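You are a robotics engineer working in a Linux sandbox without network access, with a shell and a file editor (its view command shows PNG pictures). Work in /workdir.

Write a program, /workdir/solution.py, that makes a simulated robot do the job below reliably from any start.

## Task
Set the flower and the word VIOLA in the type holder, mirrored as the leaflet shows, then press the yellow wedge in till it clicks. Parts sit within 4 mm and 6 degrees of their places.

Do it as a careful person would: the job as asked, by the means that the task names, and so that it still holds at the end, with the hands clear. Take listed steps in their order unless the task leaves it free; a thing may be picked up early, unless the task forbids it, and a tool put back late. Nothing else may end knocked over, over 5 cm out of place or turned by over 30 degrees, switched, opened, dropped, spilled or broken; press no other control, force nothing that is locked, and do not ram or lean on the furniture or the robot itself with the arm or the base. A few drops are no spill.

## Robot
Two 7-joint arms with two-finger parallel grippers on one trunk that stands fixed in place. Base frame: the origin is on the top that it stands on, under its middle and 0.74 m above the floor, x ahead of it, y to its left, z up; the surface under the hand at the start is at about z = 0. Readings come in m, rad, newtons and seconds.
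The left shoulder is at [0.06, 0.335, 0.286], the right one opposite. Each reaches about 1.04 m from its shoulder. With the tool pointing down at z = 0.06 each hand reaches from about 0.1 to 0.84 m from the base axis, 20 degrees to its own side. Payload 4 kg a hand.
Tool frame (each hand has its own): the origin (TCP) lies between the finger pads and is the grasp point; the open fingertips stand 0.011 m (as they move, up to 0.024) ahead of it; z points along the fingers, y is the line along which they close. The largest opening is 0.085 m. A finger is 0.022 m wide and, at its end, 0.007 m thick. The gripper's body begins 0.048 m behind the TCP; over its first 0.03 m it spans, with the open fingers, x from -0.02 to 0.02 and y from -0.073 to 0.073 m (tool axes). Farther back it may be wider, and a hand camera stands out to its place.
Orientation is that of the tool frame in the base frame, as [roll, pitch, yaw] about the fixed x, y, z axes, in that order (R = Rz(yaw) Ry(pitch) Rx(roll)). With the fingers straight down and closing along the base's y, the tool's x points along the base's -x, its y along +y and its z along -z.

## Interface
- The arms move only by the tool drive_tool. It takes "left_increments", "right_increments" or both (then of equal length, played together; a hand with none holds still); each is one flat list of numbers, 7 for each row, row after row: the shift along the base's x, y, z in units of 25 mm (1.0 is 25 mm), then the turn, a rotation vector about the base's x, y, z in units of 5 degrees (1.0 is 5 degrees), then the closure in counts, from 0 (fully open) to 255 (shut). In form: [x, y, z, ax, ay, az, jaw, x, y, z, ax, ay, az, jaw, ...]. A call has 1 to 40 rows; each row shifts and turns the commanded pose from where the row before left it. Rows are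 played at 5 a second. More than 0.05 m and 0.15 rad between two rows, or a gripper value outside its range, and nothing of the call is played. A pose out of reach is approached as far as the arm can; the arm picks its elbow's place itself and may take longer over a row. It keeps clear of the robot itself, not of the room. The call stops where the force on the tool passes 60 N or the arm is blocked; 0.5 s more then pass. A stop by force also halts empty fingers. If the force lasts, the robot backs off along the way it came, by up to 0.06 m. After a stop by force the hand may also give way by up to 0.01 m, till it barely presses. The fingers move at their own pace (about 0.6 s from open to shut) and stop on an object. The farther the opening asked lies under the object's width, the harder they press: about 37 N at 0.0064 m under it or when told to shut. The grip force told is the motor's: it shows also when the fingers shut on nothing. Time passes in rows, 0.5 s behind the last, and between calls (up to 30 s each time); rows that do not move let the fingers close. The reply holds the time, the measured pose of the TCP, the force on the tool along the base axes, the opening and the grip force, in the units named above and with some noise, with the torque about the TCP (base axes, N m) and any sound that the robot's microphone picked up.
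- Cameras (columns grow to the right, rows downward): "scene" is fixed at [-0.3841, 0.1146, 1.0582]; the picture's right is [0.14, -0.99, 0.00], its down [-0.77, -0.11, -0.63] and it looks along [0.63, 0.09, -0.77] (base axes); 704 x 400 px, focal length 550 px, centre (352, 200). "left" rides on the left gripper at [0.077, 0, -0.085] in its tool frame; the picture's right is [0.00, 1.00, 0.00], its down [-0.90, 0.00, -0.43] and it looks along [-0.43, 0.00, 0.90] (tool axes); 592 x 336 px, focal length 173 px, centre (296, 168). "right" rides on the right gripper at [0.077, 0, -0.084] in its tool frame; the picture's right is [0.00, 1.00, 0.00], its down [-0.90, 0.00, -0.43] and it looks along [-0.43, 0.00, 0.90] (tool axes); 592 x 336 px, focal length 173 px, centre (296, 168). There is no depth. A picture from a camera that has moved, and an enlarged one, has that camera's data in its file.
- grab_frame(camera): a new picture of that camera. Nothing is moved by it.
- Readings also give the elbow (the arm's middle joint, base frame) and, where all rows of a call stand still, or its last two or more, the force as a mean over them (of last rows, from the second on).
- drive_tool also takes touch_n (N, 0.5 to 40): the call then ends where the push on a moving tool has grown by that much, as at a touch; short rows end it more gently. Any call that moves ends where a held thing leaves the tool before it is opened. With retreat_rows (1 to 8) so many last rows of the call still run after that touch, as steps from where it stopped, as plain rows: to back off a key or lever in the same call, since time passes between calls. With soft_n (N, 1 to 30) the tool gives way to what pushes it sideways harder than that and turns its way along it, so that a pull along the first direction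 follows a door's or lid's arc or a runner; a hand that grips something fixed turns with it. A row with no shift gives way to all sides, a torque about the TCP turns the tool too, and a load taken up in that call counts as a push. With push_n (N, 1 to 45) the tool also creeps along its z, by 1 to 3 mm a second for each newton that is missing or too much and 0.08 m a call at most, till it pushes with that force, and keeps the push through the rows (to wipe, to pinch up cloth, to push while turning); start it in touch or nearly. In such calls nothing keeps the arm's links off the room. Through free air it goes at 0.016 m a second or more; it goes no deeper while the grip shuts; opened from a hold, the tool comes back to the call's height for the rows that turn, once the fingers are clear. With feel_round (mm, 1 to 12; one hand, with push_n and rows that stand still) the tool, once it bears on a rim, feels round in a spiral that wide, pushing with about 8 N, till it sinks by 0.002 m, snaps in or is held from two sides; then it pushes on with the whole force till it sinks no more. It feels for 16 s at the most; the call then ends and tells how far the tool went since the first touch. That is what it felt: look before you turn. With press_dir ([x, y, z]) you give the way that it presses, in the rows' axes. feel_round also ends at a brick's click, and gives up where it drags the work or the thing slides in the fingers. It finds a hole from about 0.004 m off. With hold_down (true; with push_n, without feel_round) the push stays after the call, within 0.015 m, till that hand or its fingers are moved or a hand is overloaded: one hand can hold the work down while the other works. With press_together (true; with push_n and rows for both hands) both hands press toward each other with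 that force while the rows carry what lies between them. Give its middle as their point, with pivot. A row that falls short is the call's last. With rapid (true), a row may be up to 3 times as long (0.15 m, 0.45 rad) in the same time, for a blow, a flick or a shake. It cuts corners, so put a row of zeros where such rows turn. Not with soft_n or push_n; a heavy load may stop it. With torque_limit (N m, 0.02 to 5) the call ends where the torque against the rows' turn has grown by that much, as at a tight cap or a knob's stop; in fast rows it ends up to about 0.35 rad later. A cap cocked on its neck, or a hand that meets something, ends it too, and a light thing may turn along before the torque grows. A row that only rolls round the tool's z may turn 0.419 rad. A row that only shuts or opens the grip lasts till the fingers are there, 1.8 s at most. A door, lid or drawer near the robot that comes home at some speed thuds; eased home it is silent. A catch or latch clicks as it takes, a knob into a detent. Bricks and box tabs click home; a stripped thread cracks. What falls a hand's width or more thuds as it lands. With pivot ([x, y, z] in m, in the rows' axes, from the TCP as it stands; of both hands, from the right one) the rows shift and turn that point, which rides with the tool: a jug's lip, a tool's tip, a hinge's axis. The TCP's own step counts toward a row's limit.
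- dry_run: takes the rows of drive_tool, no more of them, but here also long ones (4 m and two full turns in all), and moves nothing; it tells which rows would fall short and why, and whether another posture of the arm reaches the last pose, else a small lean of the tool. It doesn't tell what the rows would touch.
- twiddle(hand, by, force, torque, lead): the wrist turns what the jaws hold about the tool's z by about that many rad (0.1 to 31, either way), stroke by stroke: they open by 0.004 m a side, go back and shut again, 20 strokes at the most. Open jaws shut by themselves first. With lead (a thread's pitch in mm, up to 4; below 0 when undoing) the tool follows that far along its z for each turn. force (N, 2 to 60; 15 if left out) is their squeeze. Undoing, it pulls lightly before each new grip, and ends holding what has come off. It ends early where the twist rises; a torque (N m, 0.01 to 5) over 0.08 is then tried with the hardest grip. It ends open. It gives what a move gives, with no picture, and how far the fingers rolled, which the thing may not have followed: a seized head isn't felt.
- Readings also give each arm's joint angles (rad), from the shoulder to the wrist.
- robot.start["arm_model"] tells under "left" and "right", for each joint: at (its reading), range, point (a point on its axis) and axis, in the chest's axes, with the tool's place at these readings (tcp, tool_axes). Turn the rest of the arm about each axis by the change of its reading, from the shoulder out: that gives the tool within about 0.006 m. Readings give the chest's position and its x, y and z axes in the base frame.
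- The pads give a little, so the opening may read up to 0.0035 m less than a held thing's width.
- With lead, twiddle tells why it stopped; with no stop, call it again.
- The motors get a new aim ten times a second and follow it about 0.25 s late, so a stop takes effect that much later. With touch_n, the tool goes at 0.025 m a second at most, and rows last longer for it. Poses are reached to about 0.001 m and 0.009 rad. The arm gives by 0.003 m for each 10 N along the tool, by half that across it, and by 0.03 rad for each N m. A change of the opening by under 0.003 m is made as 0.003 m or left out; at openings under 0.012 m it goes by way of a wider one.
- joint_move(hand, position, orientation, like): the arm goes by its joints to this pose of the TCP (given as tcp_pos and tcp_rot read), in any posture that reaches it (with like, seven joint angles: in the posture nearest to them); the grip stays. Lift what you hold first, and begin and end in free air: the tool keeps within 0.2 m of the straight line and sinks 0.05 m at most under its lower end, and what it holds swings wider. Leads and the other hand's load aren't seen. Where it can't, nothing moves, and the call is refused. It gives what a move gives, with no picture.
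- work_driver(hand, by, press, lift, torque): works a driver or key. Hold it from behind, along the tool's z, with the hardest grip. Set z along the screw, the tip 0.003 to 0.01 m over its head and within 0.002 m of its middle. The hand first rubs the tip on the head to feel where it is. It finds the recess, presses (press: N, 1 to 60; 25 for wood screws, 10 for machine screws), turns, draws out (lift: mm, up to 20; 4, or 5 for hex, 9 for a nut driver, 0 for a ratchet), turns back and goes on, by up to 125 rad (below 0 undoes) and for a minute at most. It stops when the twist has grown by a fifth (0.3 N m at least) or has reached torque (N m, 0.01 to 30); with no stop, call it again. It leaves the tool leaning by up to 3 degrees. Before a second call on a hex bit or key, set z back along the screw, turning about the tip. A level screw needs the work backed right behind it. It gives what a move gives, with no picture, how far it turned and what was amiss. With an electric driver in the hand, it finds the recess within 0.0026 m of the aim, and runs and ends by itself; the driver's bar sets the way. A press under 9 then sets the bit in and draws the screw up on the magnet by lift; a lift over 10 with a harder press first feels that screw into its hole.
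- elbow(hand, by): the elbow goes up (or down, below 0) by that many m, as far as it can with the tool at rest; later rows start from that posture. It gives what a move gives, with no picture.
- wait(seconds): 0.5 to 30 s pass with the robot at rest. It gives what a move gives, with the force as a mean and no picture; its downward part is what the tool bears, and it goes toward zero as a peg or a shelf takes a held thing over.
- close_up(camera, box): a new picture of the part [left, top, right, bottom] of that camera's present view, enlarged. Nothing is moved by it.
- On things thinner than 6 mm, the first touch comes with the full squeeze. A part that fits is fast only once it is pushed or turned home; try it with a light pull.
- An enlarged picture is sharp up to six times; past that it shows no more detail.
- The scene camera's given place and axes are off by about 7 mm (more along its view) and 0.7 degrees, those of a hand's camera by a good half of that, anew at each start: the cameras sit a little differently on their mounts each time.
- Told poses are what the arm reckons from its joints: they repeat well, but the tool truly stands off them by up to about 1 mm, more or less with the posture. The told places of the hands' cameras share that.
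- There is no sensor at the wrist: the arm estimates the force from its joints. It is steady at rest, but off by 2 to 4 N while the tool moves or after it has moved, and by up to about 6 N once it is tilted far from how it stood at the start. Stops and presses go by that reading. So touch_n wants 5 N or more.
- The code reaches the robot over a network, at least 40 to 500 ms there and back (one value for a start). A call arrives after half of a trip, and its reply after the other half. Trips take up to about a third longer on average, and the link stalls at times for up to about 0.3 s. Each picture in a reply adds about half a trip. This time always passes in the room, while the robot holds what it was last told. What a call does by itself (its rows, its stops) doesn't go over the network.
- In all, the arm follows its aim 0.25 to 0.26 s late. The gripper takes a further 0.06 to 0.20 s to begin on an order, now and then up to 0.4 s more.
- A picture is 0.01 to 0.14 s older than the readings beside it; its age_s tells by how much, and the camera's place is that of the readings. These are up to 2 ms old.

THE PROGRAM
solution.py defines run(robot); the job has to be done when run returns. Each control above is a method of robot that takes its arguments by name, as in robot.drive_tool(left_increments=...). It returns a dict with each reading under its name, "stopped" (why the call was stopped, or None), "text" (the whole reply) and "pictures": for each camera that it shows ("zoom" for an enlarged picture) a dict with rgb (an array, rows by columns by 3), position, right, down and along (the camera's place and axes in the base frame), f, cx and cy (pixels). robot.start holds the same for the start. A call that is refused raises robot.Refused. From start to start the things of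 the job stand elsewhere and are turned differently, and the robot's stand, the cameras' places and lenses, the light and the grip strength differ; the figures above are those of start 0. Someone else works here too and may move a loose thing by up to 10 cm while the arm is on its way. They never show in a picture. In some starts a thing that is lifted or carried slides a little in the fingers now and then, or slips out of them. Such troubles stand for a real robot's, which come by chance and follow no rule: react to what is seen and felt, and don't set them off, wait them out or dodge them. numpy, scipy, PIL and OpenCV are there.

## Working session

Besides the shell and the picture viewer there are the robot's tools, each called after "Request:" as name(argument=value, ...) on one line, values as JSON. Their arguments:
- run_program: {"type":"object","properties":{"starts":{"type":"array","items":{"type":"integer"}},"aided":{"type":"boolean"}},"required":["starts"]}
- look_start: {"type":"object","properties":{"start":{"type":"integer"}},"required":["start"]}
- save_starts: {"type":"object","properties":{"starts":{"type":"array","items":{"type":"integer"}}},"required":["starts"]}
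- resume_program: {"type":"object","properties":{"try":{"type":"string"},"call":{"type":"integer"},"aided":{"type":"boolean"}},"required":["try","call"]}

Start 0 reads:
t: 0.0
left_tcp_pos: [0.372, 0.5044, 0.3204]
left_tcp_rot: [3.141, -0.002, -3.14]
left_contact_force: [0.0, 0.0, 0.0]
left_torque: [0.0, 0.0, 0.0]
left_finger_gap: 0.0852
left_finger_force: 0.0
left_joint angles: [-0.002, 0.127, 0.588, 1.696, -0.072, 1.34, -2.539]
left_elbow: [0.117, 0.3369, 0.7031]
right_tcp_pos: [0.3736, 0.0445, 0.3001]
right_tcp_rot: [3.141, -0.001, 3.141]
right_contact_force: [0.0, 0.0, 0.0]
right_torque: [0.0, 0.0, 0.0]
right_finger_gap: 0.0852
right_finger_force: 0.0
right_joint angles: [0.911, 0.438, 0.066, 1.316, -0.028, 1.388, 2.295]
right_elbow: [0.1739, -0.192, 0.667]
chest position: [-0.0001, 0.0002, 0.2858]
chest axes: [[1.0, 0.0, 0.0], [0.0, 1.0, 0.0], [0.0, 0.0, 1.0]]
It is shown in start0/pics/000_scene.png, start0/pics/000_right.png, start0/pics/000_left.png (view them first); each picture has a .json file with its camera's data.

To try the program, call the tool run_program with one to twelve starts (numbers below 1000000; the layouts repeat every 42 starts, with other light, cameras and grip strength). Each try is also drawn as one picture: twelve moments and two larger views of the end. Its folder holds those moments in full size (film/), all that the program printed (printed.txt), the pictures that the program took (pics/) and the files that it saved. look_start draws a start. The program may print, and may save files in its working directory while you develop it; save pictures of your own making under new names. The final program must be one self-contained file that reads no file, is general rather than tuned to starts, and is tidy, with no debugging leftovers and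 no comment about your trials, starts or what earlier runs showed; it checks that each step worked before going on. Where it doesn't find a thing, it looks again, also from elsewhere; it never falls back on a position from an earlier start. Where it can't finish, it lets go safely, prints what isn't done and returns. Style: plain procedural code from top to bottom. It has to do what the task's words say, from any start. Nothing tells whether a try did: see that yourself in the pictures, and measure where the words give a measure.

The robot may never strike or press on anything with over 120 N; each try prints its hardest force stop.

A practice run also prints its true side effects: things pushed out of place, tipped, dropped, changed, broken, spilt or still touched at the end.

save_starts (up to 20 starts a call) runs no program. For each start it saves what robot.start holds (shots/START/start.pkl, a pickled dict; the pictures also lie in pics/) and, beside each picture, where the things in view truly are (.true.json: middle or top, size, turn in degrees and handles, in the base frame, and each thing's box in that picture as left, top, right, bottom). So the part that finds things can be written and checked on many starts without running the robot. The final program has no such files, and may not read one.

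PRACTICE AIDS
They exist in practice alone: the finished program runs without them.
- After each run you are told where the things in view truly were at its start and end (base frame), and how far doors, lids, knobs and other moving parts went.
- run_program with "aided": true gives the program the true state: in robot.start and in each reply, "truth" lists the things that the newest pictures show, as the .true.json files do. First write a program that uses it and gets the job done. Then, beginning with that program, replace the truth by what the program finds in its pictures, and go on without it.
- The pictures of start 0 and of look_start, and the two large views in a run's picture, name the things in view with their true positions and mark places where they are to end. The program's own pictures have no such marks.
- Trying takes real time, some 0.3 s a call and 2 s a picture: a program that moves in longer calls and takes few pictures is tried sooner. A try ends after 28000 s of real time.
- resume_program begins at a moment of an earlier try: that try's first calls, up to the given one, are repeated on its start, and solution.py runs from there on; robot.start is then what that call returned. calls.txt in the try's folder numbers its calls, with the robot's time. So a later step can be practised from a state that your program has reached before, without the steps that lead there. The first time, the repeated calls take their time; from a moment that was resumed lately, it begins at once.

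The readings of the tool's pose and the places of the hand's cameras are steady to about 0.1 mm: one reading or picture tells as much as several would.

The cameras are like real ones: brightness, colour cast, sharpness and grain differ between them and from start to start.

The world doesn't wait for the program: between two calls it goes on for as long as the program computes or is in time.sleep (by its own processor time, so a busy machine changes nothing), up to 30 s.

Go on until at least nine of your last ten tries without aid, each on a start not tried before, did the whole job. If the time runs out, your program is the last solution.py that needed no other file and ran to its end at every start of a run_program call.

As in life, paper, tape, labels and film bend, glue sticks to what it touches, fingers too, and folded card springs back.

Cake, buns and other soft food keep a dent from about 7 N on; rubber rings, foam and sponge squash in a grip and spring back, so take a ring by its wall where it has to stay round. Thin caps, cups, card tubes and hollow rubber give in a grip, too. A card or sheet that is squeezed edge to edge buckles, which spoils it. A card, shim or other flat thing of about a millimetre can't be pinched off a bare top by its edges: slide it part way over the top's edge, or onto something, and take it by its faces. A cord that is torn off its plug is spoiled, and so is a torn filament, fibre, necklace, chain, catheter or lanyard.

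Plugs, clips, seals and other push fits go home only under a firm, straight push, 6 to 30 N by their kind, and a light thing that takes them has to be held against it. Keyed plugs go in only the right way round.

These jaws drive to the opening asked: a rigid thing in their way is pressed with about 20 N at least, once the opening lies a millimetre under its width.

```bash
cd /workdir; ls -laR . | head -50; cat start0/pics/*.json
```

```text
.:
total 16
drwxr-xr-x  4 agent agent 4096 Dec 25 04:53 .
drwxr-xr-x 22 root  root  4096 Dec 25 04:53 ..
drwxr-xr-x  2 agent agent 4096 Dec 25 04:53 pics
drwxr-xr-x  3 agent agent 4096 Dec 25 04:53 start0

./pics:
total 8
drwxr-xr-x 2 agent agent 4096 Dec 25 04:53 .
drwxr-xr-x 4 agent agent 4096 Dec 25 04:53 ..

./start0:
total 12
drwxr-xr-x 3 agent agent 4096 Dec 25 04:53 .
drwxr-xr-x 4 agent agent 4096 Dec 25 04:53 ..
drwxr-xr-x 2 agent agent 4096 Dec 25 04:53 pics

./start0/pics:
total 948
drwxr-xr-x 2 agent agent   4096 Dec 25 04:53 .
drwxr-xr-x 3 agent agent   4096 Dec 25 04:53 ..
-rw-r--r-- 1 agent agent    192 Jan  1  1970 000_left.json
-rw-r--r-- 1 agent agent 292792 Jan  1  1970 000_left.png
-rw-r--r-- 1 agent agent    192 Jan  1  1970 000_right.json
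-rw-r--r-- 1 agent agent 268919 Jan  1  1970 000_right.png
-rw-r--r-- 1 agent agent    198 Jan  1  1970 000_scene.json
-rw-r--r-- 1 agent agent 381871 Jan  1  1970 000_scene.png
{"position": [0.2956, 0.5052, 0.4058], "right": [-0.0014, 1.0, 0.0013], "down": [0.903, 0.0007, 0.4296], "along": [0.4296, 0.0018, -0.903], "f": 172.6, "cx": 296.0, "cy": 168.0, "age_s": 0.03}{"position": [0.2974, 0.0455, 0.3841], "right": [-0.001, 1.0, 0.0023], "down": [0.9021, -0.0, 0.4317], "along": [0.4317, 0.0024, -0.9021], "f": 172.6, "cx": 296.0, "cy": 168.0, "age_s": 0.015}{"position": [-0.3841, 0.1146, 1.0582], "right": [0.1407, -0.9901, 0.0], "down": [-0.7653, -0.1087, -0.6344], "along": [0.6281, 0.0892, -0.773], "f": 549.5, "cx": 352.0, "cy": 200.0, "age_s": 0.101}
```

View /workdir/start0/pics/000_scene.png

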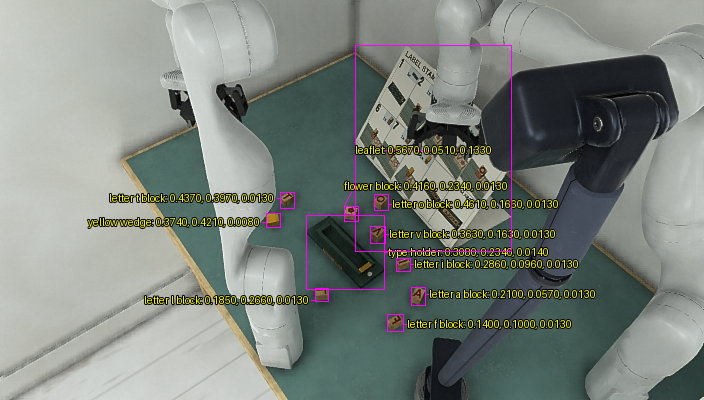

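View /workdir/start0/pics/000_right.png

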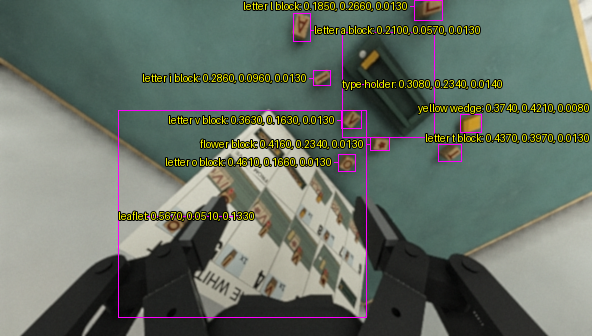

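View /workdir/start0/pics/000_left.png

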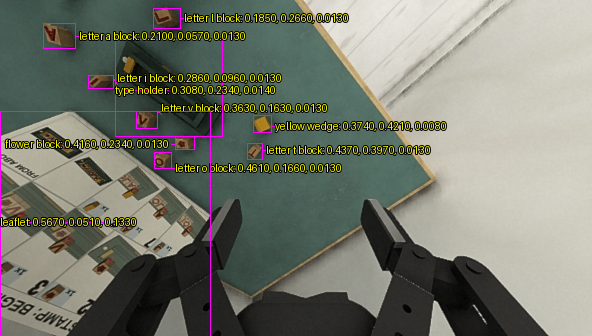

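Request:
save_starts(starts=[0,1,2,3,4,5,6,7,8,9,10,11,12,13,14,15,16,17,18,19])

```text
shots/0: start.pkl, pics/000_scene.true.json, pics/000_right.true.json, pics/000_left.true.json
shots/1: start.pkl, pics/000_scene.true.json, pics/000_right.true.json, pics/000_left.true.json
shots/2: start.pkl, pics/000_scene.true.json, pics/000_right.true.json, pics/000_left.true.json
shots/3: start.pkl, pics/000_scene.true.json, pics/000_right.true.json, pics/000_left.true.json
shots/4: start.pkl, pics/000_scene.true.json, pics/000_right.true.json, pics/000_left.true.json
shots/5: start.pkl, pics/000_scene.true.json, pics/000_right.true.json, pics/000_left.true.json
shots/6: start.pkl, pics/000_scene.true.json, pics/000_right.true.json, pics/000_left.true.json
shots/7: start.pkl, pics/000_scene.true.json, pics/000_right.true.json, pics/000_left.true.json
shots/8: start.pkl, pics/000_scene.true.json, pics/000_right.true.json, pics/000_left.true.json
shots/9: start.pkl, pics/000_scene.true.json, pics/000_right.true.json, pics/000_left.true.json
shots/10: start.pkl, pics/000_scene.true.json, pics/000_right.true.json, pics/000_left.true.json
shots/11: start.pkl, pics/000_scene.true.json, pics/000_right.true.json, pics/000_left.true.json
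shots/12: start.pkl, pics/000_scene.true.json, pics/000_right.true.json, pics/000_left.true.json
shots/13: start.pkl, pics/000_scene.true.json, pics/000_right.true.json, pics/000_left.true.json
shots/14: start.pkl, pics/000_scene.true.json, pics/000_right.true.json, pics/000_left.true.json
shots/15: start.pkl, pics/000_scene.true.json, pics/000_right.true.json, pics/000_left.true.json
shots/16: start.pkl, pics/000_scene.true.json, pics/000_right.true.json, pics/000_left.true.json
shots/17: start.pkl, pics/000_scene.true.json, pics/000_right.true.json, pics/000_left.true.json
shots/18: start.pkl, pics/000_scene.true.json, pics/000_right.true.json, pics/000_left.true.json
shots/19: start.pkl, pics/000_scene.true.json, pics/000_right.true.json, pics/000_left.true.json
```

Request:
look_start(start=1)

```text
t: 0.0
left_tcp_pos: [0.4228, 0.6223, 0.2801]
left_tcp_rot: [-3.141, 0.0, -3.141]
left_contact_force: [0.0, 0.0, 0.0]
left_torque: [0.0, 0.0, 0.0]
left_finger_gap: 0.0851
left_finger_force: 0.1
left_joint angles: [-0.382, 0.412, 0.449, 1.456, -0.18, 1.314, -2.297]
left_elbow: [0.216, 0.4, 0.6702]
right_tcp_pos: [0.376, 0.0025, 0.2853]
right_tcp_rot: [3.141, 0.0, -3.14]
right_contact_force: [0.0, 0.0, 0.0]
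right_torque: [0.0, 0.0, 0.0]
right_finger_gap: 0.0851
right_finger_force: 0.1
right_joint angles: [0.796, 0.379, -0.017, 1.457, 0.007, 1.306, 2.33]
right_elbow: [0.1731, -0.223, 0.6769]
chest position: [0.0002, 0.0, 0.2859]
chest axes: [[1.0, 0.0004, 0.0], [-0.0004, 1.0, 0.0], [0.0, 0.0, 1.0]]
pictures: runs/002_start1/pics/000_scene.png, runs/002_start1/pics/000_right.png, runs/002_start1/pics/000_left.png
```

```bash
cd /workdir; ls shots/0 shots/0/pics; cat shots/0/pics/000_scene.true.json; echo; python -c "
import pickle
d=pickle.load(open('shots/0/start.pkl','rb'))
for k,v in d.items():
    if k!='pictures': print(k,':',v)
for k,v in d['pictures'].items(): print(k,{a:(b if a!='rgb' else b.shape) for a,b in v.items()})
"; nproc; free -g; python -V; pip list 2>/dev/null
```

```text
shots/0:
pics
start.pkl

shots/0/pics:
000_left.json
000_left.png
000_left.true.json
000_right.json
000_right.png
000_right.true.json
000_scene.json
000_scene.png
000_scene.true.json
{"time_s": 0.0, "things": [{"name": "type holder", "centre": [0.308, 0.234, 0.014], "size": [0.2, 0.072, 0.027], "yaw": -132.0, "tilt": 0, "foot_top_z": [0.0, 0.027], "box": [306, 215, 384, 289]}, {"name": "flower block", "centre": [0.416, 0.234, 0.013], "size": [0.022, 0.028, 0.027], "yaw": 175.0, "tilt": 0, "foot_top_z": [0.0, 0.027], "box": [344, 206, 358, 221]}, {"name": "letter v block", "centre": [0.363, 0.163, 0.013], "size": [0.021, 0.028, 0.027], "yaw": 55.0, "tilt": 0, "foot_top_z": [0.0, 0.027], "box": [370, 226, 385, 243]}, {"name": "letter i block", "centre": [0.286, 0.096, 0.013], "size": [0.012, 0.028, 0.027], "yaw": -150.0, "tilt": 0, "foot_top_z": [0.0, 0.027], "box": [396, 258, 410, 271]}, {"name": "letter o block", "centre": [0.461, 0.166, 0.013], "size": [0.023, 0.028, 0.027], "yaw": 60.0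, "tilt": 0, "foot_top_z": [0.0, 0.027], "box": [374, 194, 388, 210]}, {"name": "letter l block", "centre": [0.185, 0.266, 0.013], "size": [0.017, 0.028, 0.027], "yaw": 13.0, "tilt": 0, "foot_top_z": [0.0, 0.027], "box": [315, 288, 328, 301]}, {"name": "letter a block", "centre": [0.21, 0.057, 0.013], "size": [0.022, 0.028, 0.027], "yaw": -108.0, "tilt": 0, "foot_top_z": [0.0, 0.027], "box": [411, 287, 425, 305]}, {"name": "yellow wedge", "centre": [0.374, 0.421, 0.008], "size": [0.016, 0.028, 0.03], "yaw": -67.0, "tilt": 90, "foot_top_z": [0.0, 0.016], "box": [266, 213, 280, 227]}, {"name": "leaflet", "centre": [0.567, 0.051, 0.133], "size": [0.42, 0.193, 0.265], "yaw": -140.0, "tilt": 0, "foot_top_z": [0.0, 0.265], "box": [355, 45, 511, 251]}, {"name": "letter t block", "centre": [0.437, 0.397, 0.013], "size": [0.019, 0.028, 0.027], "yaw": -131.0, "tilt": 0, "foot_top_z": [0.0, 0.027], "box": [280, 192, 294, 208]}, {"name": "letter f block", "centre": [0.14, 0.1, 0.013], "size": [0.016, 0.028, 0.027], "yaw": -141.0, "tilt": 0, "foot_top_z": [0.0, 0.027], "box": [387, 314, 403, 331]}]}
stopped : None
text : t: 0.0
left_tcp_pos: [0.372, 0.5044, 0.3204]
left_tcp_rot: [3.141, -0.002, -3.14]
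left_contact_force: [0.0, 0.0, 0.0]
left_torque: [0.0, 0.0, 0.0]
left_finger_gap: 0.0852
left_finger_force: 0.0
left_joint angles: [-0.002, 0.127, 0.588, 1.696, -0.072, 1.34, -2.539]
left_elbow: [0.117, 0.3369, 0.7031]
right_tcp_pos: [0.3736, 0.0445, 0.3001]
right_tcp_rot: [3.141, -0.001, 3.141]
right_contact_force: [0.0, 0.0, 0.0]
right_torque: [0.0, 0.0, 0.0]
right_finger_gap: 0.0852
right_finger_force: 0.0
right_joint angles: [0.911, 0.438, 0.066, 1.316, -0.028, 1.388, 2.295]
right_elbow: [0.1739, -0.192, 0.667]
chest position: [-0.0001, 0.0002, 0.2858]
chest axes: [[1.0, 0.0, 0.0], [0.0, 1.0, 0.0], [0.0, 0.0, 1.0]]
t : 0.0
left_tcp_pos : [0.372, 0.5044, 0.3204]
left_tcp_rot : [3.141, -0.002, -3.14]
left_contact_force : [0.0, 0.0, 0.0]
left_torque : [0.0, 0.0, 0.0]
left_finger_gap : 0.0852
left_finger_force : 0.0
left_joint angles : [-0.002, 0.127, 0.588, 1.696, -0.072, 1.34, -2.539]
left_elbow : [0.117, 0.3369, 0.7031]
right_tcp_pos : [0.3736, 0.0445, 0.3001]
right_tcp_rot : [3.141, -0.001, 3.141]
right_contact_force : [0.0, 0.0, 0.0]
right_torque : [0.0, 0.0, 0.0]
right_finger_gap : 0.0852
right_finger_force : 0.0
right_joint angles : [0.911, 0.438, 0.066, 1.316, -0.028, 1.388, 2.295]
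right_elbow : [0.1739, -0.192, 0.667]
chest position : [-0.0001, 0.0002, 0.2858]
chest axes : [[1.0, 0.0, 0.0], [0.0, 1.0, 0.0], [0.0, 0.0, 1.0]]
arm_model : {'left': {'at': [-0.00157, 0.12723, 0.58853, 1.69733, -0.07156, 1.34041, -2.53963], 'range': [[-3.05433, 3.05433], [-2.19911, 2.19911], [-3.05433, 3.05433], [0.03491, 2.53073], [-3.05433, 3.05433], [-2.04204, 2.04204], [-3.05433, 3.05433]], 'point': [[0.06, 0.33, -0.1283], [0.06, 0.3354, 0.0], [0.0867, 0.3418, 0.2087], [0.1169, 0.3365, 0.4169], [0.2875, 0.4463, 0.3686], [0.3725, 0.5046, 0.3443], [0.3723, 0.5045, 0.1768]], 'axis': [[0.0, 0.0, -1.0], [-0.0015, 1.0, 0.0], [0.1269, 0.0002, 0.9919], [-0.552, 0.8309, 0.0704], [0.8016, 0.552, -0.2298], [-0.567, 0.8237, 0.0009], [-0.0017, -0.0001, -1.0]], 'slides': [False, False, False, False, False, False, False], 'tcp': [0.3721, 0.5044, 0.0348], 'tool_axes': [[-1.0, -0.0009, 0.0017], [-0.0009, 1.0, -0.0001], [-0.0017, -0.0001, -1.0]]}, 'right': {'at': [0.91141, 0.43773, 0.06562, 1.31563, -0.02845, 1.38823, 2.29493], 'range': [[-3.05433, 3.05433], [-2.19911, 2.19911], [-3.05433, 3.05433], [0.03491, 2.53073], [-3.05433, 3.05433], [-2.04204, 2.04204], [-3.05433, 3.05433]], 'point': [[0.06, -0.33, -0.1283], [0.0642, -0.3333, 0.0], [0.1239, -0.2667, 0.1906], [0.1737, -0.1921, 0.381], [0.3047, -0.0343, 0.3431], [0.3736, 0.0439, 0.324], [0.3736, 0.0442, 0.1566]], 'axis': [[0.0, 0.0, 1.0], [-0.7904, 0.6126, 0.0], [-0.2596, -0.335, -0.9057], [-0.7523, 0.6582, -0.0278], [-0.6514, -0.7369, 0.1806], [-0.7492, 0.6624, 0.0001], [-0.0006, -0.0008, 1.0]], 'slides': [False, False, False, False, False, False, False], 'tcp': [0.3736, 0.0443, 0.0145], 'tool_axes': [[-1.0, -0.0002, -0.0006], [-0.0002, 1.0, 0.0008], [0.0006, 0.0008, -1.0]]}}
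scene {'position': array([-0.3841,  0.1146,  1.0582]), 'right': array([ 0.1407, -0.9901,  0.    ]), 'down': array([-0.7653, -0.1087, -0.6344]), 'along': array([ 0.6281,  0.0892, -0.773 ]), 'f': 549.5, 'cx': 352.0, 'cy': 200.0, 'age_s': 0.101, 'rgb': (400, 704, 3)}
right {'position': array([0.2974, 0.0455, 0.3841]), 'right': array([-0.001 ,  1.    ,  0.0023]), 'down': array([ 0.9021, -0.    ,  0.4317]), 'along': array([ 0.4317,  0.0024, -0.9021]), 'f': 172.6, 'cx': 296.0, 'cy': 168.0, 'age_s': 0.015, 'rgb': (336, 592, 3)}
left {'position': array([0.2956, 0.5052, 0.4058]), 'right': array([-0.0014,  1.    ,  0.0013]), 'down': array([9.030e-01, 7.000e-04, 4.296e-01]), 'along': array([ 0.4296,  0.0018, -0.903 ]), 'f': 172.6, 'cx': 296.0, 'cy': 168.0, 'age_s': 0.03, 'rgb': (336, 592, 3)}
2
               total        used        free      shared  buff/cache   available
Mem:               3           0           3           0           0           3
Swap:              0           0           0
Python 3.13.15
```

View /workdir/runs/002_start1/pics/000_scene.png

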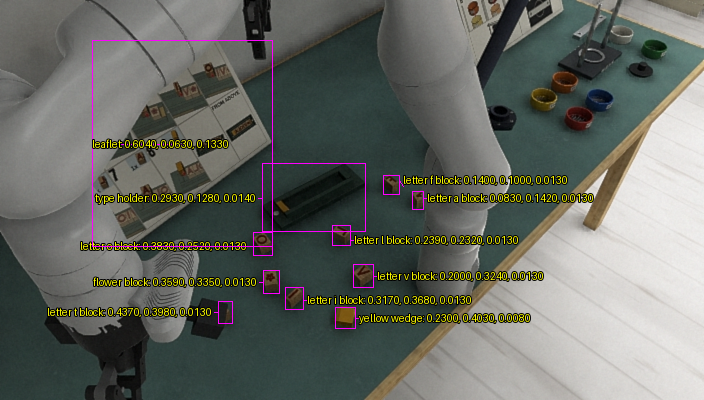

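Request:
save_starts(starts=[20,21,22,23,24,25,26,27,28,29,30,31])

```text
shots/20: start.pkl, pics/000_scene.true.json, pics/000_right.true.json, pics/000_left.true.json
shots/21: start.pkl, pics/000_scene.true.json, pics/000_right.true.json, pics/000_left.true.json
shots/22: start.pkl, pics/000_scene.true.json, pics/000_right.true.json, pics/000_left.true.json
shots/23: start.pkl, pics/000_scene.true.json, pics/000_right.true.json, pics/000_left.true.json
shots/24: start.pkl, pics/000_scene.true.json, pics/000_right.true.json, pics/000_left.true.json
shots/25: start.pkl, pics/000_scene.true.json, pics/000_right.true.json, pics/000_left.true.json
shots/26: start.pkl, pics/000_scene.true.json, pics/000_right.true.json, pics/000_left.true.json
shots/27: start.pkl, pics/000_scene.true.json, pics/000_right.true.json, pics/000_left.true.json
shots/28: start.pkl, pics/000_scene.true.json, pics/000_right.true.json, pics/000_left.true.json
shots/29: start.pkl, pics/000_scene.true.json, pics/000_right.true.json, pics/000_left.true.json
shots/30: start.pkl, pics/000_scene.true.json, pics/000_right.true.json, pics/000_left.true.json
shots/31: start.pkl, pics/000_scene.true.json, pics/000_right.true.json, pics/000_left.true.json
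```

```bash
cd /workdir; mkdir -p tmp; cat > tools.py <<'E'
import pickle, json, numpy as np, cv2
from PIL import Image
def load(s): return pickle.load(open(f'/workdir/shots/{s}/start.pkl','rb'))
def truth(s):
    t={}
    for c in ('scene','left','right'):
        for th in json.load(open(f'/workdir/shots/{s}/pics/000_{c}.true.json'))['things']: t[th['name']]=th
    return t
def montage(ims,cols,name,scale=1):
    h=max(i.shape[0] for i in ims); w=max(i.shape[1] for i in ims)
    rows=(len(ims)+cols-1)//cols
    M=np.zeros((rows*h,cols*w,3),np.uint8)
    for k,i in enumerate(ims):
        if i.ndim==2: i=np.dstack([i]*3)
        M[(k//cols)*h:(k//cols)*h+i.shape[0],(k%cols)*w:(k%cols)*w+i.shape[1]]=i
    if scale!=1: M=cv2.resize(M,None,fx=scale,fy=scale,interpolation=cv2.INTER_AREA if scale<1 else cv2.INTER_CUBIC)
    Image.fromarray(M).save(name)
E
python -c "
from tools import *
montage([load(s)['pictures']['scene']['rgb'] for s in range(12)],3,'tmp/m1.png',0.9)
for s in range(20):
    t=truth(s); d=load(s)
    print(s, np.round(d['pictures']['scene']['position'],2), d['left_tcp_pos'], d['right_tcp_pos'])
    print('   ',' | '.join(f\"{k.replace('letter ','').replace(' block','')[:8]} {v['centre'][0]:.2f},{v['centre'][1]:.2f} {v['yaw']:.0f}/{v['tilt']}\" for k,v in t.items()))
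"
```

```text
0 [-0.38  0.11  1.06] [0.372, 0.5044, 0.3204] [0.3736, 0.0445, 0.3001]
    type hol 0.31,0.23 -132/0 | flower 0.42,0.23 175/0 | v 0.36,0.16 55/0 | i 0.29,0.10 -150/0 | o 0.46,0.17 60/0 | l 0.18,0.27 13/0 | a 0.21,0.06 -108/0 | yellow w 0.37,0.42 -67/90 | leaflet 0.57,0.05 -140/0 | t 0.44,0.40 -131/0 | f 0.14,0.10 -141/0
1 [0.22 0.89 0.82] [0.4228, 0.6223, 0.2801] [0.376, 0.0025, 0.2853]
    type hol 0.29,0.13 37/0 | flower 0.36,0.34 13/0 | v 0.20,0.32 129/0 | i 0.32,0.37 -40/0 | o 0.38,0.25 35/0 | l 0.24,0.23 -123/0 | a 0.08,0.14 -68/0 | yellow w 0.23,0.40 -9/90 | leaflet 0.60,0.06 -129/0 | t 0.44,0.40 -131/0 | f 0.14,0.10 -141/0
2 [-0.31  0.32  0.66] [0.4531, 0.0805, 0.3461] [0.5548, -0.4119, 0.2419]
    type hol 0.15,-0.06 -92/0 | flower 0.38,-0.00 -21/0 | v 0.26,0.09 -11/0 | i 0.09,-0.25 154/0 | o 0.24,-0.26 -34/0 | l 0.16,-0.38 -145/0 | a 0.29,-0.06 -156/0 | yellow w 0.24,-0.18 0/90 | leaflet 0.55,-0.09 -84/0 | t 0.18,0.14 -86/0
3 [-0.18 -0.36  0.82] [0.4716, 0.2701, 0.3213] [0.364, -0.0953, 0.346]
    type hol 0.14,0.04 -89/0 | flower 0.18,0.29 -130/0 | v 0.24,0.07 16/0 | i 0.23,0.00 -117/0 | o 0.37,0.18 -47/0 | l 0.27,-0.19 74/0 | a 0.16,-0.11 92/0 | yellow w 0.38,0.12 -131/90 | leaflet 0.55,-0.03 -85/0 | f 0.23,-0.23 -96/0 | t 0.23,0.19 -86/0
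4 [-0.19 -0.26  0.76] [0.3958, 0.609, 0.3514] [0.3708, 0.0653, 0.2557]
    type hol 0.19,0.11 -96/0 | flower 0.09,0.12 -172/0 | v 0.35,0.34 -35/0 | i 0.37,0.18 -156/0 | o 0.20,0.27 76/0 | l 0.30,0.16 -27/0 | a 0.32,0.25 160/0 | yellow w 0.09,-0.02 -1/90 | leaflet 0.53,0.09 -94/0 | f 0.18,-0.08 -96/0 | t 0.18,0.34 -86/0
5 [-0.18  0.04  1.33] [0.3755, 0.0237, 0.2598] [0.4517, -0.4011, 0.3374]
    type hol 0.32,-0.16 -180/0 | flower 0.20,-0.02 -30/0 | v 0.19,0.20 4/0 | i 0.37,-0.25 153/0 | o 0.28,-0.00 -54/0 | l 0.26,0.09 79/0 | a 0.32,-0.25 82/0 | yellow w 0.08,-0.11 145/90 | leaflet 0.57,-0.10 -91/0 | t 0.18,0.14 -86/0 | f 0.18,-0.28 -96/0
6 [-0.81  0.24  1.18] [0.4177, 0.5142, 0.2933] [0.3736, 0.0494, 0.3016]
    type hol 0.27,0.22 -134/0 | flower 0.47,0.22 118/0 | v 0.41,0.19 -90/0 | i 0.19,0.10 70/0 | o 0.52,0.32 105/0 | l 0.23,0.05 -87/0 | a 0.33,0.11 13/0 | yellow w 0.20,0.29 55/90 | leaflet 0.52,0.01 -143/0 | t 0.44,0.40 -131/0 | f 0.14,0.10 -141/0
7 [0.25 0.86 0.83] [0.4146, 0.4704, 0.3164] [0.3759, 0.0224, 0.2966]
    type hol 0.22,0.42 51/0 | flower 0.30,0.25 69/0 | v 0.44,0.08 -115/0 | i 0.41,0.22 -165/0 | o 0.35,0.13 6/0 | l 0.30,0.32 86/0 | a 0.20,0.12 11/0 | yellow w 0.13,0.18 147/90 | leaflet 0.60,0.02 -131/0 | t 0.44,0.40 -131/0 | f 0.14,0.10 -141/0
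8 [-0.85 -0.92  1.11] [0.4331, 0.1547, 0.3513] [0.4817, -0.2515, 0.2792]
    type hol 0.28,-0.11 137/0 | flower 0.24,0.11 -128/0 | v 0.04,-0.07 117/0 | o 0.26,0.18 24/0 | l 0.24,-0.30 70/0 | a 0.22,0.05 118/0 | leaflet 0.54,-0.15 -94/0 | t 0.18,0.14 -86/0
9 [-0.13 -0.44  0.9 ] [0.367, 0.0819, 0.3282] [0.373, -0.2686, 0.3303]
    type hol 0.18,-0.00 -78/0 | flower 0.39,0.26 57/0 | v 0.02,0.09 117/0 | i 0.27,-0.16 -36/0 | o 0.08,-0.04 -65/0 | l 0.32,-0.17 -84/0 | a 0.01,-0.12 179/0 | yellow w 0.04,0.18 152/90 | leaflet 0.55,-0.02 -92/0 | f 0.18,-0.18 -96/0 | t 0.18,0.24 -86/0
10 [-0.17  0.27  1.  ] [0.3627, 0.5115, 0.3348] [0.3709, 0.0634, 0.2804]
    type hol 0.09,0.14 -10/0 | flower 0.28,0.27 -37/0 | v 0.11,0.24 21/0 | i 0.18,-0.14 152/0 | o 0.24,-0.04 -134/0 | l 0.39,0.23 149/0 | a 0.24,0.05 -146/0 | yellow w 0.24,0.18 13/90 | leaflet 0.57,0.07 -79/0 | f 0.23,-0.13 -96/0 | t 0.23,0.29 -86/0
11 [-0.47 -0.96  1.15] [0.3603, 0.5132, 0.3376] [0.373, 0.0454, 0.2555]
    type hol 0.19,0.18 -90/0 | flower 0.27,0.18 126/0 | v 0.16,0.44 -169/0 | i 0.32,0.22 -116/0 | o 0.33,0.15 158/0 | l 0.29,-0.03 77/0 | a 0.11,0.03 -159/0 | yellow w 0.09,0.15 -152/90 | leaflet 0.52,0.06 -79/0 | f 0.18,-0.03 -96/0 | t 0.18,0.39 -86/0
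12 [-0.24  0.35  0.85] [0.4324, 0.3291, 0.2562] [0.3726, -0.0512, 0.3119]
    type hol 0.21,0.15 -94/0 | flower 0.13,0.15 30/0 | v 0.21,-0.01 -1/0 | i 0.04,0.15 -95/0 | o 0.27,-0.03 -164/0 | l 0.06,0.23 90/0 | a 0.12,-0.04 25/0 | yellow w 0.31,0.09 -106/90 | leaflet 0.54,0.11 -73/0 | t 0.18,0.34 -86/0 | f 0.18,-0.08 -96/0
13 [-0.24 -0.24  0.78] [0.5204, 0.455, 0.2917] [0.3763, -0.0043, 0.336]
    type hol 0.19,0.08 -90/0 | flower 0.26,0.05 15/0 | v 0.34,0.23 173/0 | i 0.11,0.01 176/0 | o 0.22,0.25 80/0 | l 0.37,-0.05 4/0 | a 0.26,-0.11 10/0 | yellow w 0.21,0.36 0/90 | leaflet 0.54,-0.00 -104/0 | f 0.18,-0.13 -96/0
14 [-0.47 -0.16  0.94] [0.4397, 0.4471, 0.3277] [0.3729, 0.05, 0.3397]
    type hol 0.32,0.13 135/0 | flower 0.39,0.29 26/0 | v 0.46,0.16 -28/0 | i 0.29,0.27 -72/0 | o 0.31,0.32 112/0 | l 0.37,0.20 -150/0 | a 0.22,0.09 9/0 | yellow w 0.16,0.33 -96/90 | t 0.44,0.40 -131/0 | leaflet 0.62,0.02 -135/0 | f 0.14,0.10 -141/0
15 [-0.06 -0.2   0.8 ] [0.4976, 0.5605, 0.2775] [0.3764, 0.007, 0.3511]
    type hol 0.23,0.15 -100/0 | flower 0.23,0.31 -90/0 | v 0.37,0.23 104/0 | i 0.41,0.13 -35/0 | o 0.32,0.16 -76/0 | l 0.12,0.11 -45/0 | a 0.40,0.27 -88/0 | yellow w 0.34,0.02 21/90 | leaflet 0.58,0.14 -95/0 | f 0.23,-0.03 -96/0 | t 0.23,0.39 -86/0
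16 [-0.14 -0.04  1.38] [0.5433, 0.0113, 0.3053] [0.492, -0.4235, 0.312]
    type hol 0.27,-0.19 -172/0 | flower 0.13,0.11 0/0 | v 0.37,0.15 -119/0 | i 0.30,-0.35 -100/0 | o 0.07,-0.20 -66/0 | l 0.19,0.03 -116/0 | a 0.24,-0.05 115/0 | yellow w 0.30,0.02 -71/90 | leaflet 0.51,-0.10 -93/0
17 [-0.06  0.07  1.09] [0.4477, 0.4382, 0.2836] [0.3755, 0.0066, 0.2821]
    type hol 0.19,-0.04 88/0 | flower 0.30,-0.03 -117/0 | v 0.33,0.22 -59/0 | i 0.27,-0.16 102/0 | o 0.15,0.10 -43/0 | l 0.34,0.14 -151/0 | a 0.03,0.10 -81/0 | yellow w 0.26,0.18 -149/90 | leaflet 0.57,-0.04 -91/0 | f 0.18,-0.18 -96/0 | t 0.18,0.24 -86/0
18 [-0.    0.01  1.02] [0.4275, 0.1691, 0.2804] [0.431, -0.1617, 0.3372]
    type hol 0.38,-0.08 -172/0 | flower 0.29,-0.23 -148/0 | v 0.32,0.19 58/0 | i 0.18,0.06 -144/0 | o 0.24,0.06 -118/0 | l 0.44,0.12 -168/0 | a 0.07,-0.07 85/0 | yellow w 0.39,0.18 40/90 | leaflet 0.60,-0.06 -90/0 | t 0.23,0.19 -86/0 | f 0.23,-0.23 -96/0
19 [-0.29  0.37  0.68] [0.4433, 0.1222, 0.2535] [0.4774, -0.2599, 0.3206]
    type hol 0.24,-0.08 99/0 | flower 0.12,-0.13 94/0 | v 0.19,0.07 -86/0 | i 0.36,-0.11 138/0 | o 0.33,-0.06 100/0 | l 0.34,-0.23 82/0 | a 0.14,-0.01 -125/0 | yellow w 0.38,-0.01 108/90 | leaflet 0.57,-0.11 -80/0 | t 0.23,0.09 -86/0 | f 0.23,-0.33 -96/0
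```

View /workdir/tmp/m1.png

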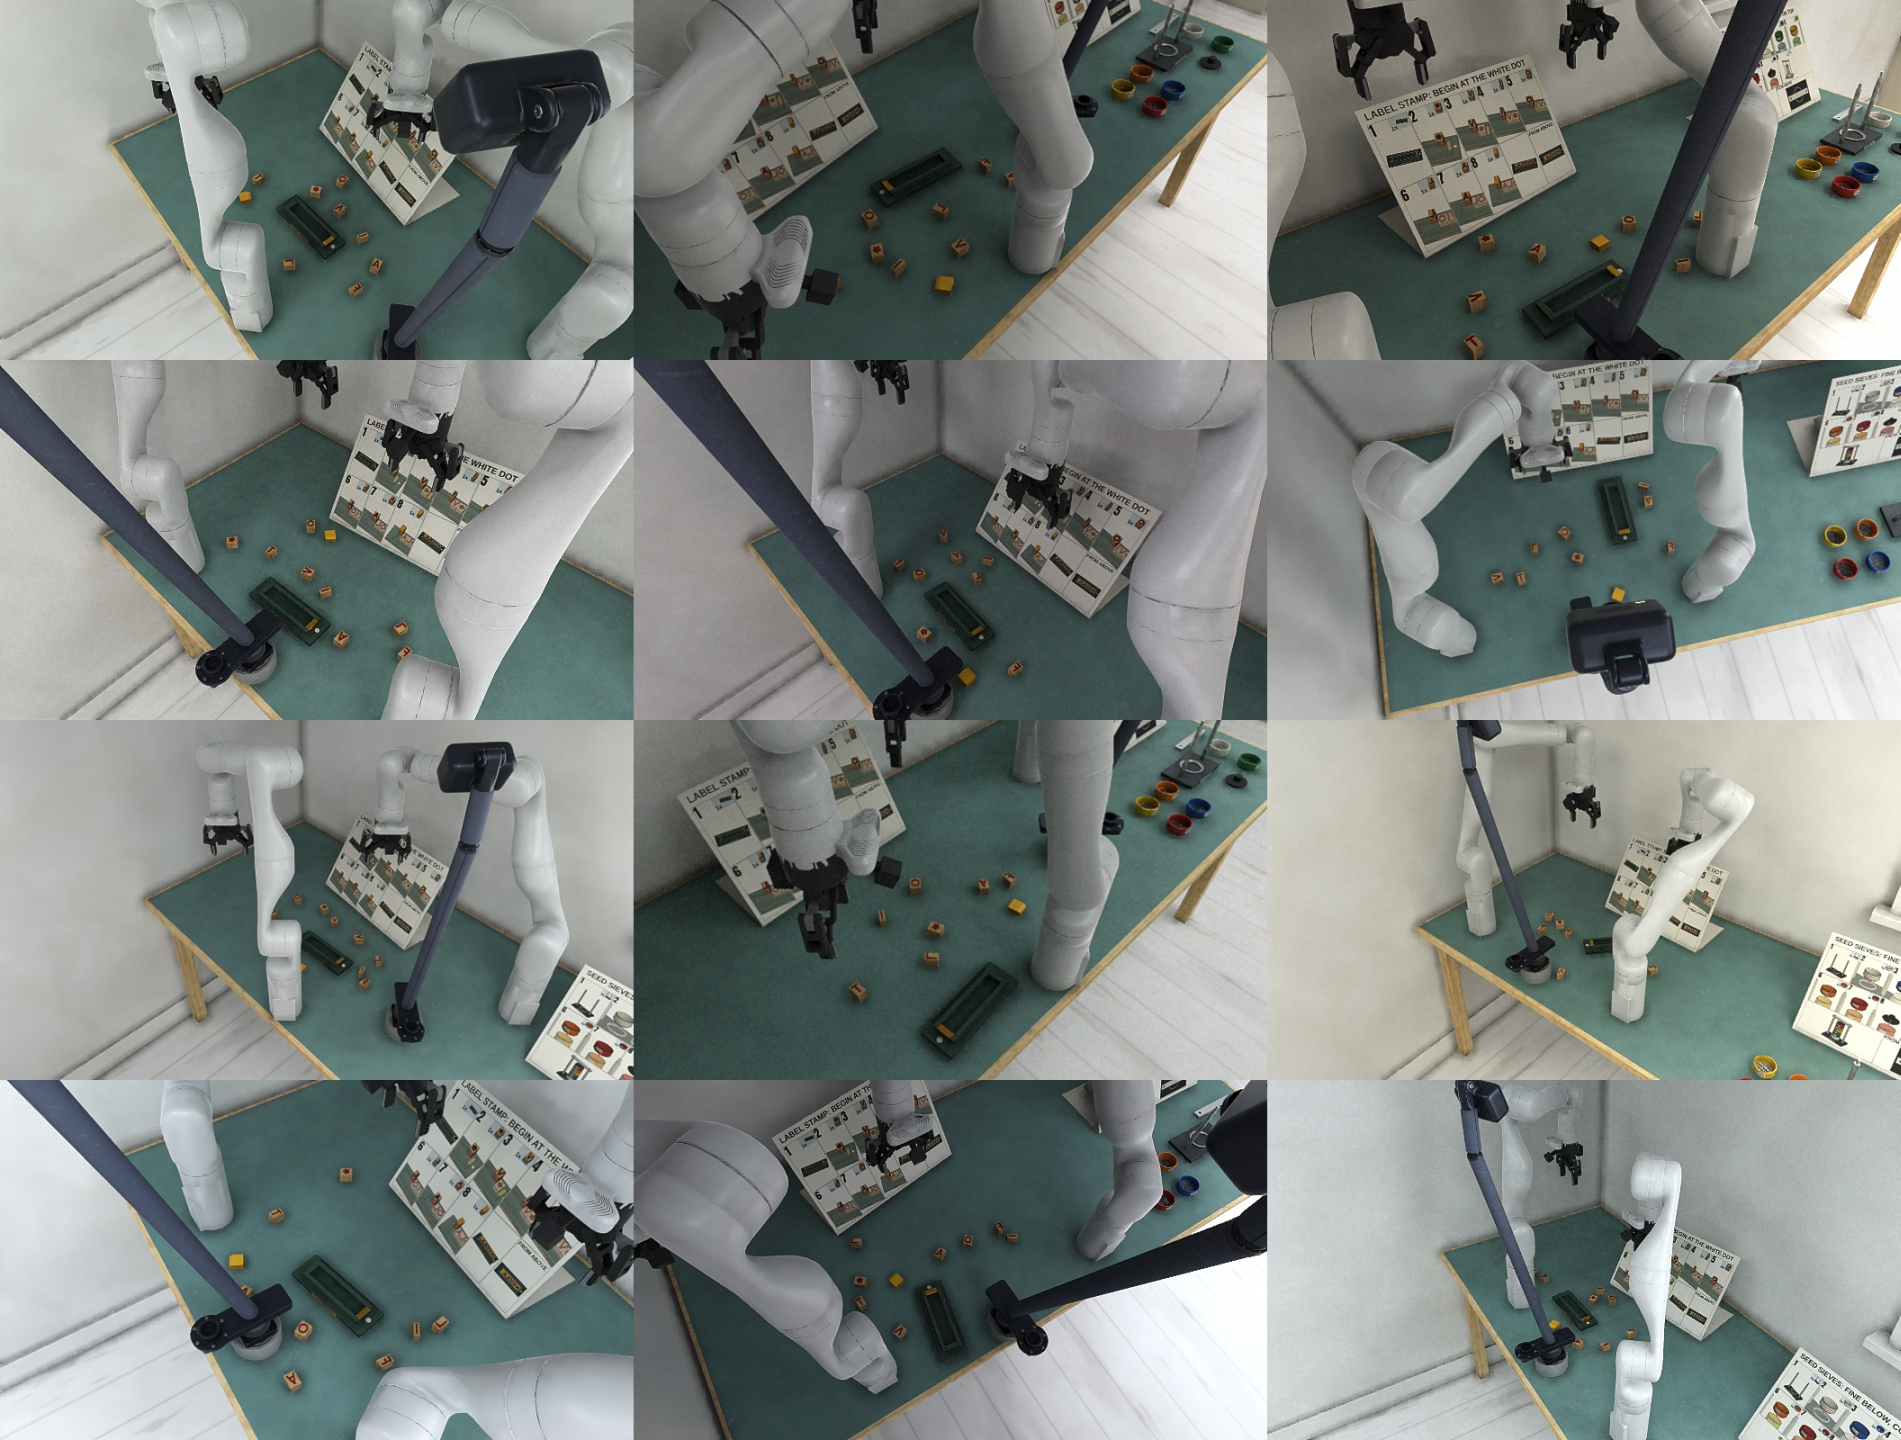

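```bash
cd /workdir; cat > solution.py <<'E'
import numpy as np, pickle
from scipy.spatial.transform import Rotation as Rot
def pose(s,h): return np.array(s[h+'_tcp_pos']), Rot.from_euler('xyz',s[h+'_tcp_rot'])
def move(robot,s,h,p,R,jaw=0,**kw):
    p0,R0=pose(s,h)
    d=np.array(p)-p0; r=(R*R0.inv()).as_rotvec()
    n=int(max(1,np.ceil(np.linalg.norm(d)/0.04),np.ceil(np.linalg.norm(r)/0.13)))
    row=list(d/n/0.025)+list(np.degrees(r/n)/5)+[jaw]
    s=robot.drive_tool(**{h+'_increments':[float(x) for x in row*n]},**kw)
    print(s['text']); print(list(s['pictures']) if 'pictures' in s else None)
    return s
def down(yaw): return Rot.from_euler('z',yaw,degrees=True)*Rot.from_euler('xyz',[np.pi,0,np.pi])
def run(robot):
    s=robot.start
    T={t['name']:t for t in s['truth']} if isinstance(s['truth'],list) else s['truth']
    print(s['truth'])
    for box in ([90,55,350,290],[95,80,220,200],[190,60,330,200],[120,160,260,290],[220,130,350,250],[270,270,410,380]):
        r=robot.close_up(camera='scene',box=box)
        print(r['text'],{k:{a:(b if a!='rgb' else b.shape) for a,b in v.items()} for k,v in r['pictures'].items()})
    s=move(robot,s,'left',[0.33,0.0,0.2],down(0))
    r=robot.grab_frame(camera='left')
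    s=move(robot,s,'left',[0.30,-0.08,0.2],Rot.from_euler('y',-35,degrees=True)*down(0))
    r=robot.grab_frame(camera='left')
    for box in ([150,20,450,190],[150,100,450,270]):
        r=robot.close_up(camera='left',box=box)
        print(r['text'],{k:{a:(b if a!='rgb' else b.shape) for a,b in v.items()} for k,v in r['pictures'].items()})
    s=move(robot,s,'left',[0.22,-0.06,0.1],down(0))
    r=robot.grab_frame(camera='left')
    r=robot.close_up(camera='left',box=[150,20,450,190])
E
```

```text
(no output)
```

Request:
run_program(starts=[2], aided=true)

```text
start 2: the program ran to its end; ended at 7 s after 15 calls; force stops 0; side effects: none; picture: runs/004_start2/film.png
truly, at the start (base frame, m): type holder middle [0.153, -0.058, 0.014], turned -92.0 degrees; flower block middle [0.378, -0.002, 0.013], turned -21.0 degrees; letter v block middle [0.257, 0.09, 0.013], turned -11.0 degrees; letter i block middle [0.086, -0.249, 0.013], turned 154.0 degrees; letter o block middle [0.239, -0.258, 0.013], turned -34.0 degrees; letter l block middle [0.157, -0.379, 0.013], turned -145.0 degrees; letter a block middle [0.289, -0.061, 0.013], turned -156.0 degrees; yellow wedge middle [0.238, -0.176, 0.008], turned 0.0 degrees; leaflet middle [0.546, -0.091, 0.133], turned -84.0 degrees; letter t block middle [0.178, 0.14, 0.013], turned -86.0 degrees
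truly, at the end (base frame, m): type holder middle [0.153, -0.058, 0.014], turned -92.0 degrees; flower block middle [0.378, -0.002, 0.013], turned -21.0 degrees; letter v block middle [0.257, 0.09, 0.013], turned -11.0 degrees; letter i block middle [0.086, -0.249, 0.013], turned 154.0 degrees; letter o block middle [0.239, -0.258, 0.013], turned -34.0 degrees; letter l block middle [0.157, -0.379, 0.013], turned -145.0 degrees; letter a block middle [0.289, -0.061, 0.013], turned -156.0 degrees; yellow wedge middle [0.238, -0.176, 0.008], turned 0.0 degrees; letter t block middle [0.178, 0.14, 0.013], turned -86.0 degrees; letter f block middle [0.178, -0.28, 0.013], turned -96.0 degrees; leaflet middle [0.546, -0.091, 0.133], turned -84.0 degrees
 0.0851
right_finger_force: 0.0
right_joint angles: [0.464, 0.719, 1.182, 1.422, -0.663, 1.433, -2.428]
right_elbow: [0.3161, -0.212, 0.5979]
left joints allow a turn about the tool's z of: [1.92, -6.283]
chest position: [0.0, -0.0001, 0.2859]
chest axes: [[1.0, 0.0, 0.0], [0.0, 1.0, 0.0], [0.0, 0.0, 1.0]]
[]
t: 4.7
left_tcp_pos: [0.3012, -0.0795, 0.201]
left_tcp_rot: [-3.137, 0.608, -3.131]
left_contact_force: [1.6, 0.7, -1.9]
left_torque: [-0.06, -0.09, -0.11]
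left_finger_gap: 0.0851
left_finger_force: 0.1
left_joint angles: [1.405, 0.445, -0.009, 1.857, 0.799, 0.911, 1.19]
left_elbow: [0.0948, 0.1519, 0.666]
right_tcp_pos: [0.5548, -0.4119, 0.2418]
right_tcp_rot: [3.141, 0.0, -3.142]
right_contact_force: [-0.1, 0.0, 0.0]
right_torque: [0.0, 0.0, 0.0]
right_finger_gap: 0.0851
right_finger_force: 0.0
right_joint angles: [0.464, 0.721, 1.182, 1.422, -0.663, 1.433, -2.428]
right_elbow: [0.3161, -0.212, 0.5979]
left joints allow a turn about the tool's z of: [2.094, -5.061]
chest position: [0.0, -0.0001, 0.2859]
chest axes: [[1.0, 0.0, 0.0], [0.0, 1.0, 0.0], [0.0, 0.0, 1.0]]
[]
1.97 times; it has an f, cx and cy of its own {'zoom': {'position': array([ 0.1883, -0.0802,  0.227 ]), 'right': array([-0.0037,  1.    , -0.0042]), 'down': array([0.4959, 0.0054, 0.8684]), 'along': array([ 0.8684,  0.001 , -0.4958]), 'f': 340.7, 'cx': 288.1, 'cy': 292.3, 'age_s': 0.136, 'rgb': (336, 592, 3)}}
1.97 times; it has an f, cx and cy of its own {'zoom': {'position': array([ 0.1883, -0.0801,  0.227 ]), 'right': array([-0.0033,  1.    , -0.0042]), 'down': array([0.4958, 0.0052, 0.8685]), 'along': array([ 8.685e-01,  7.000e-04, -4.957e-01]), 'f': 340.7, 'cx': 288.1, 'cy': 134.5, 'age_s': 0.13, 'rgb': (336, 592, 3)}}
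t: 7.0
left_tcp_pos: [0.2193, -0.0603, 0.1]
left_tcp_rot: [-3.14, 0.0, 3.136]
left_contact_force: [-0.6, 0.4, 2.1]
left_torque: [-0.09, 0.03, 0.03]
left_finger_gap: 0.0851
left_finger_force: 0.0
left_joint angles: [0.946, 0.569, -0.335, 1.881, 0.267, 0.735, 1.717]
left_elbow: [0.196, 0.1508, 0.6421]
right_tcp_pos: [0.5549, -0.4119, 0.242]
right_tcp_rot: [3.141, 0.0, -3.142]
right_contact_force: [0.0, -0.1, 0.1]
right_torque: [0.01, 0.0, 0.0]
right_finger_gap: 0.0851
right_finger_force: 0.0
right_joint angles: [0.464, 0.719, 1.182, 1.424, -0.663, 1.433, -2.428]
right_elbow: [0.3161, -0.212, 0.5979]
left joints allow a turn about the tool's z of: [2.094, -5.411]
chest position: [0.0, -0.0001, 0.2859]
chest axes: [[1.0, 0.0, 0.0], [0.0, 1.0, 0.0], [0.0, 0.0, 1.0]]
[]
```

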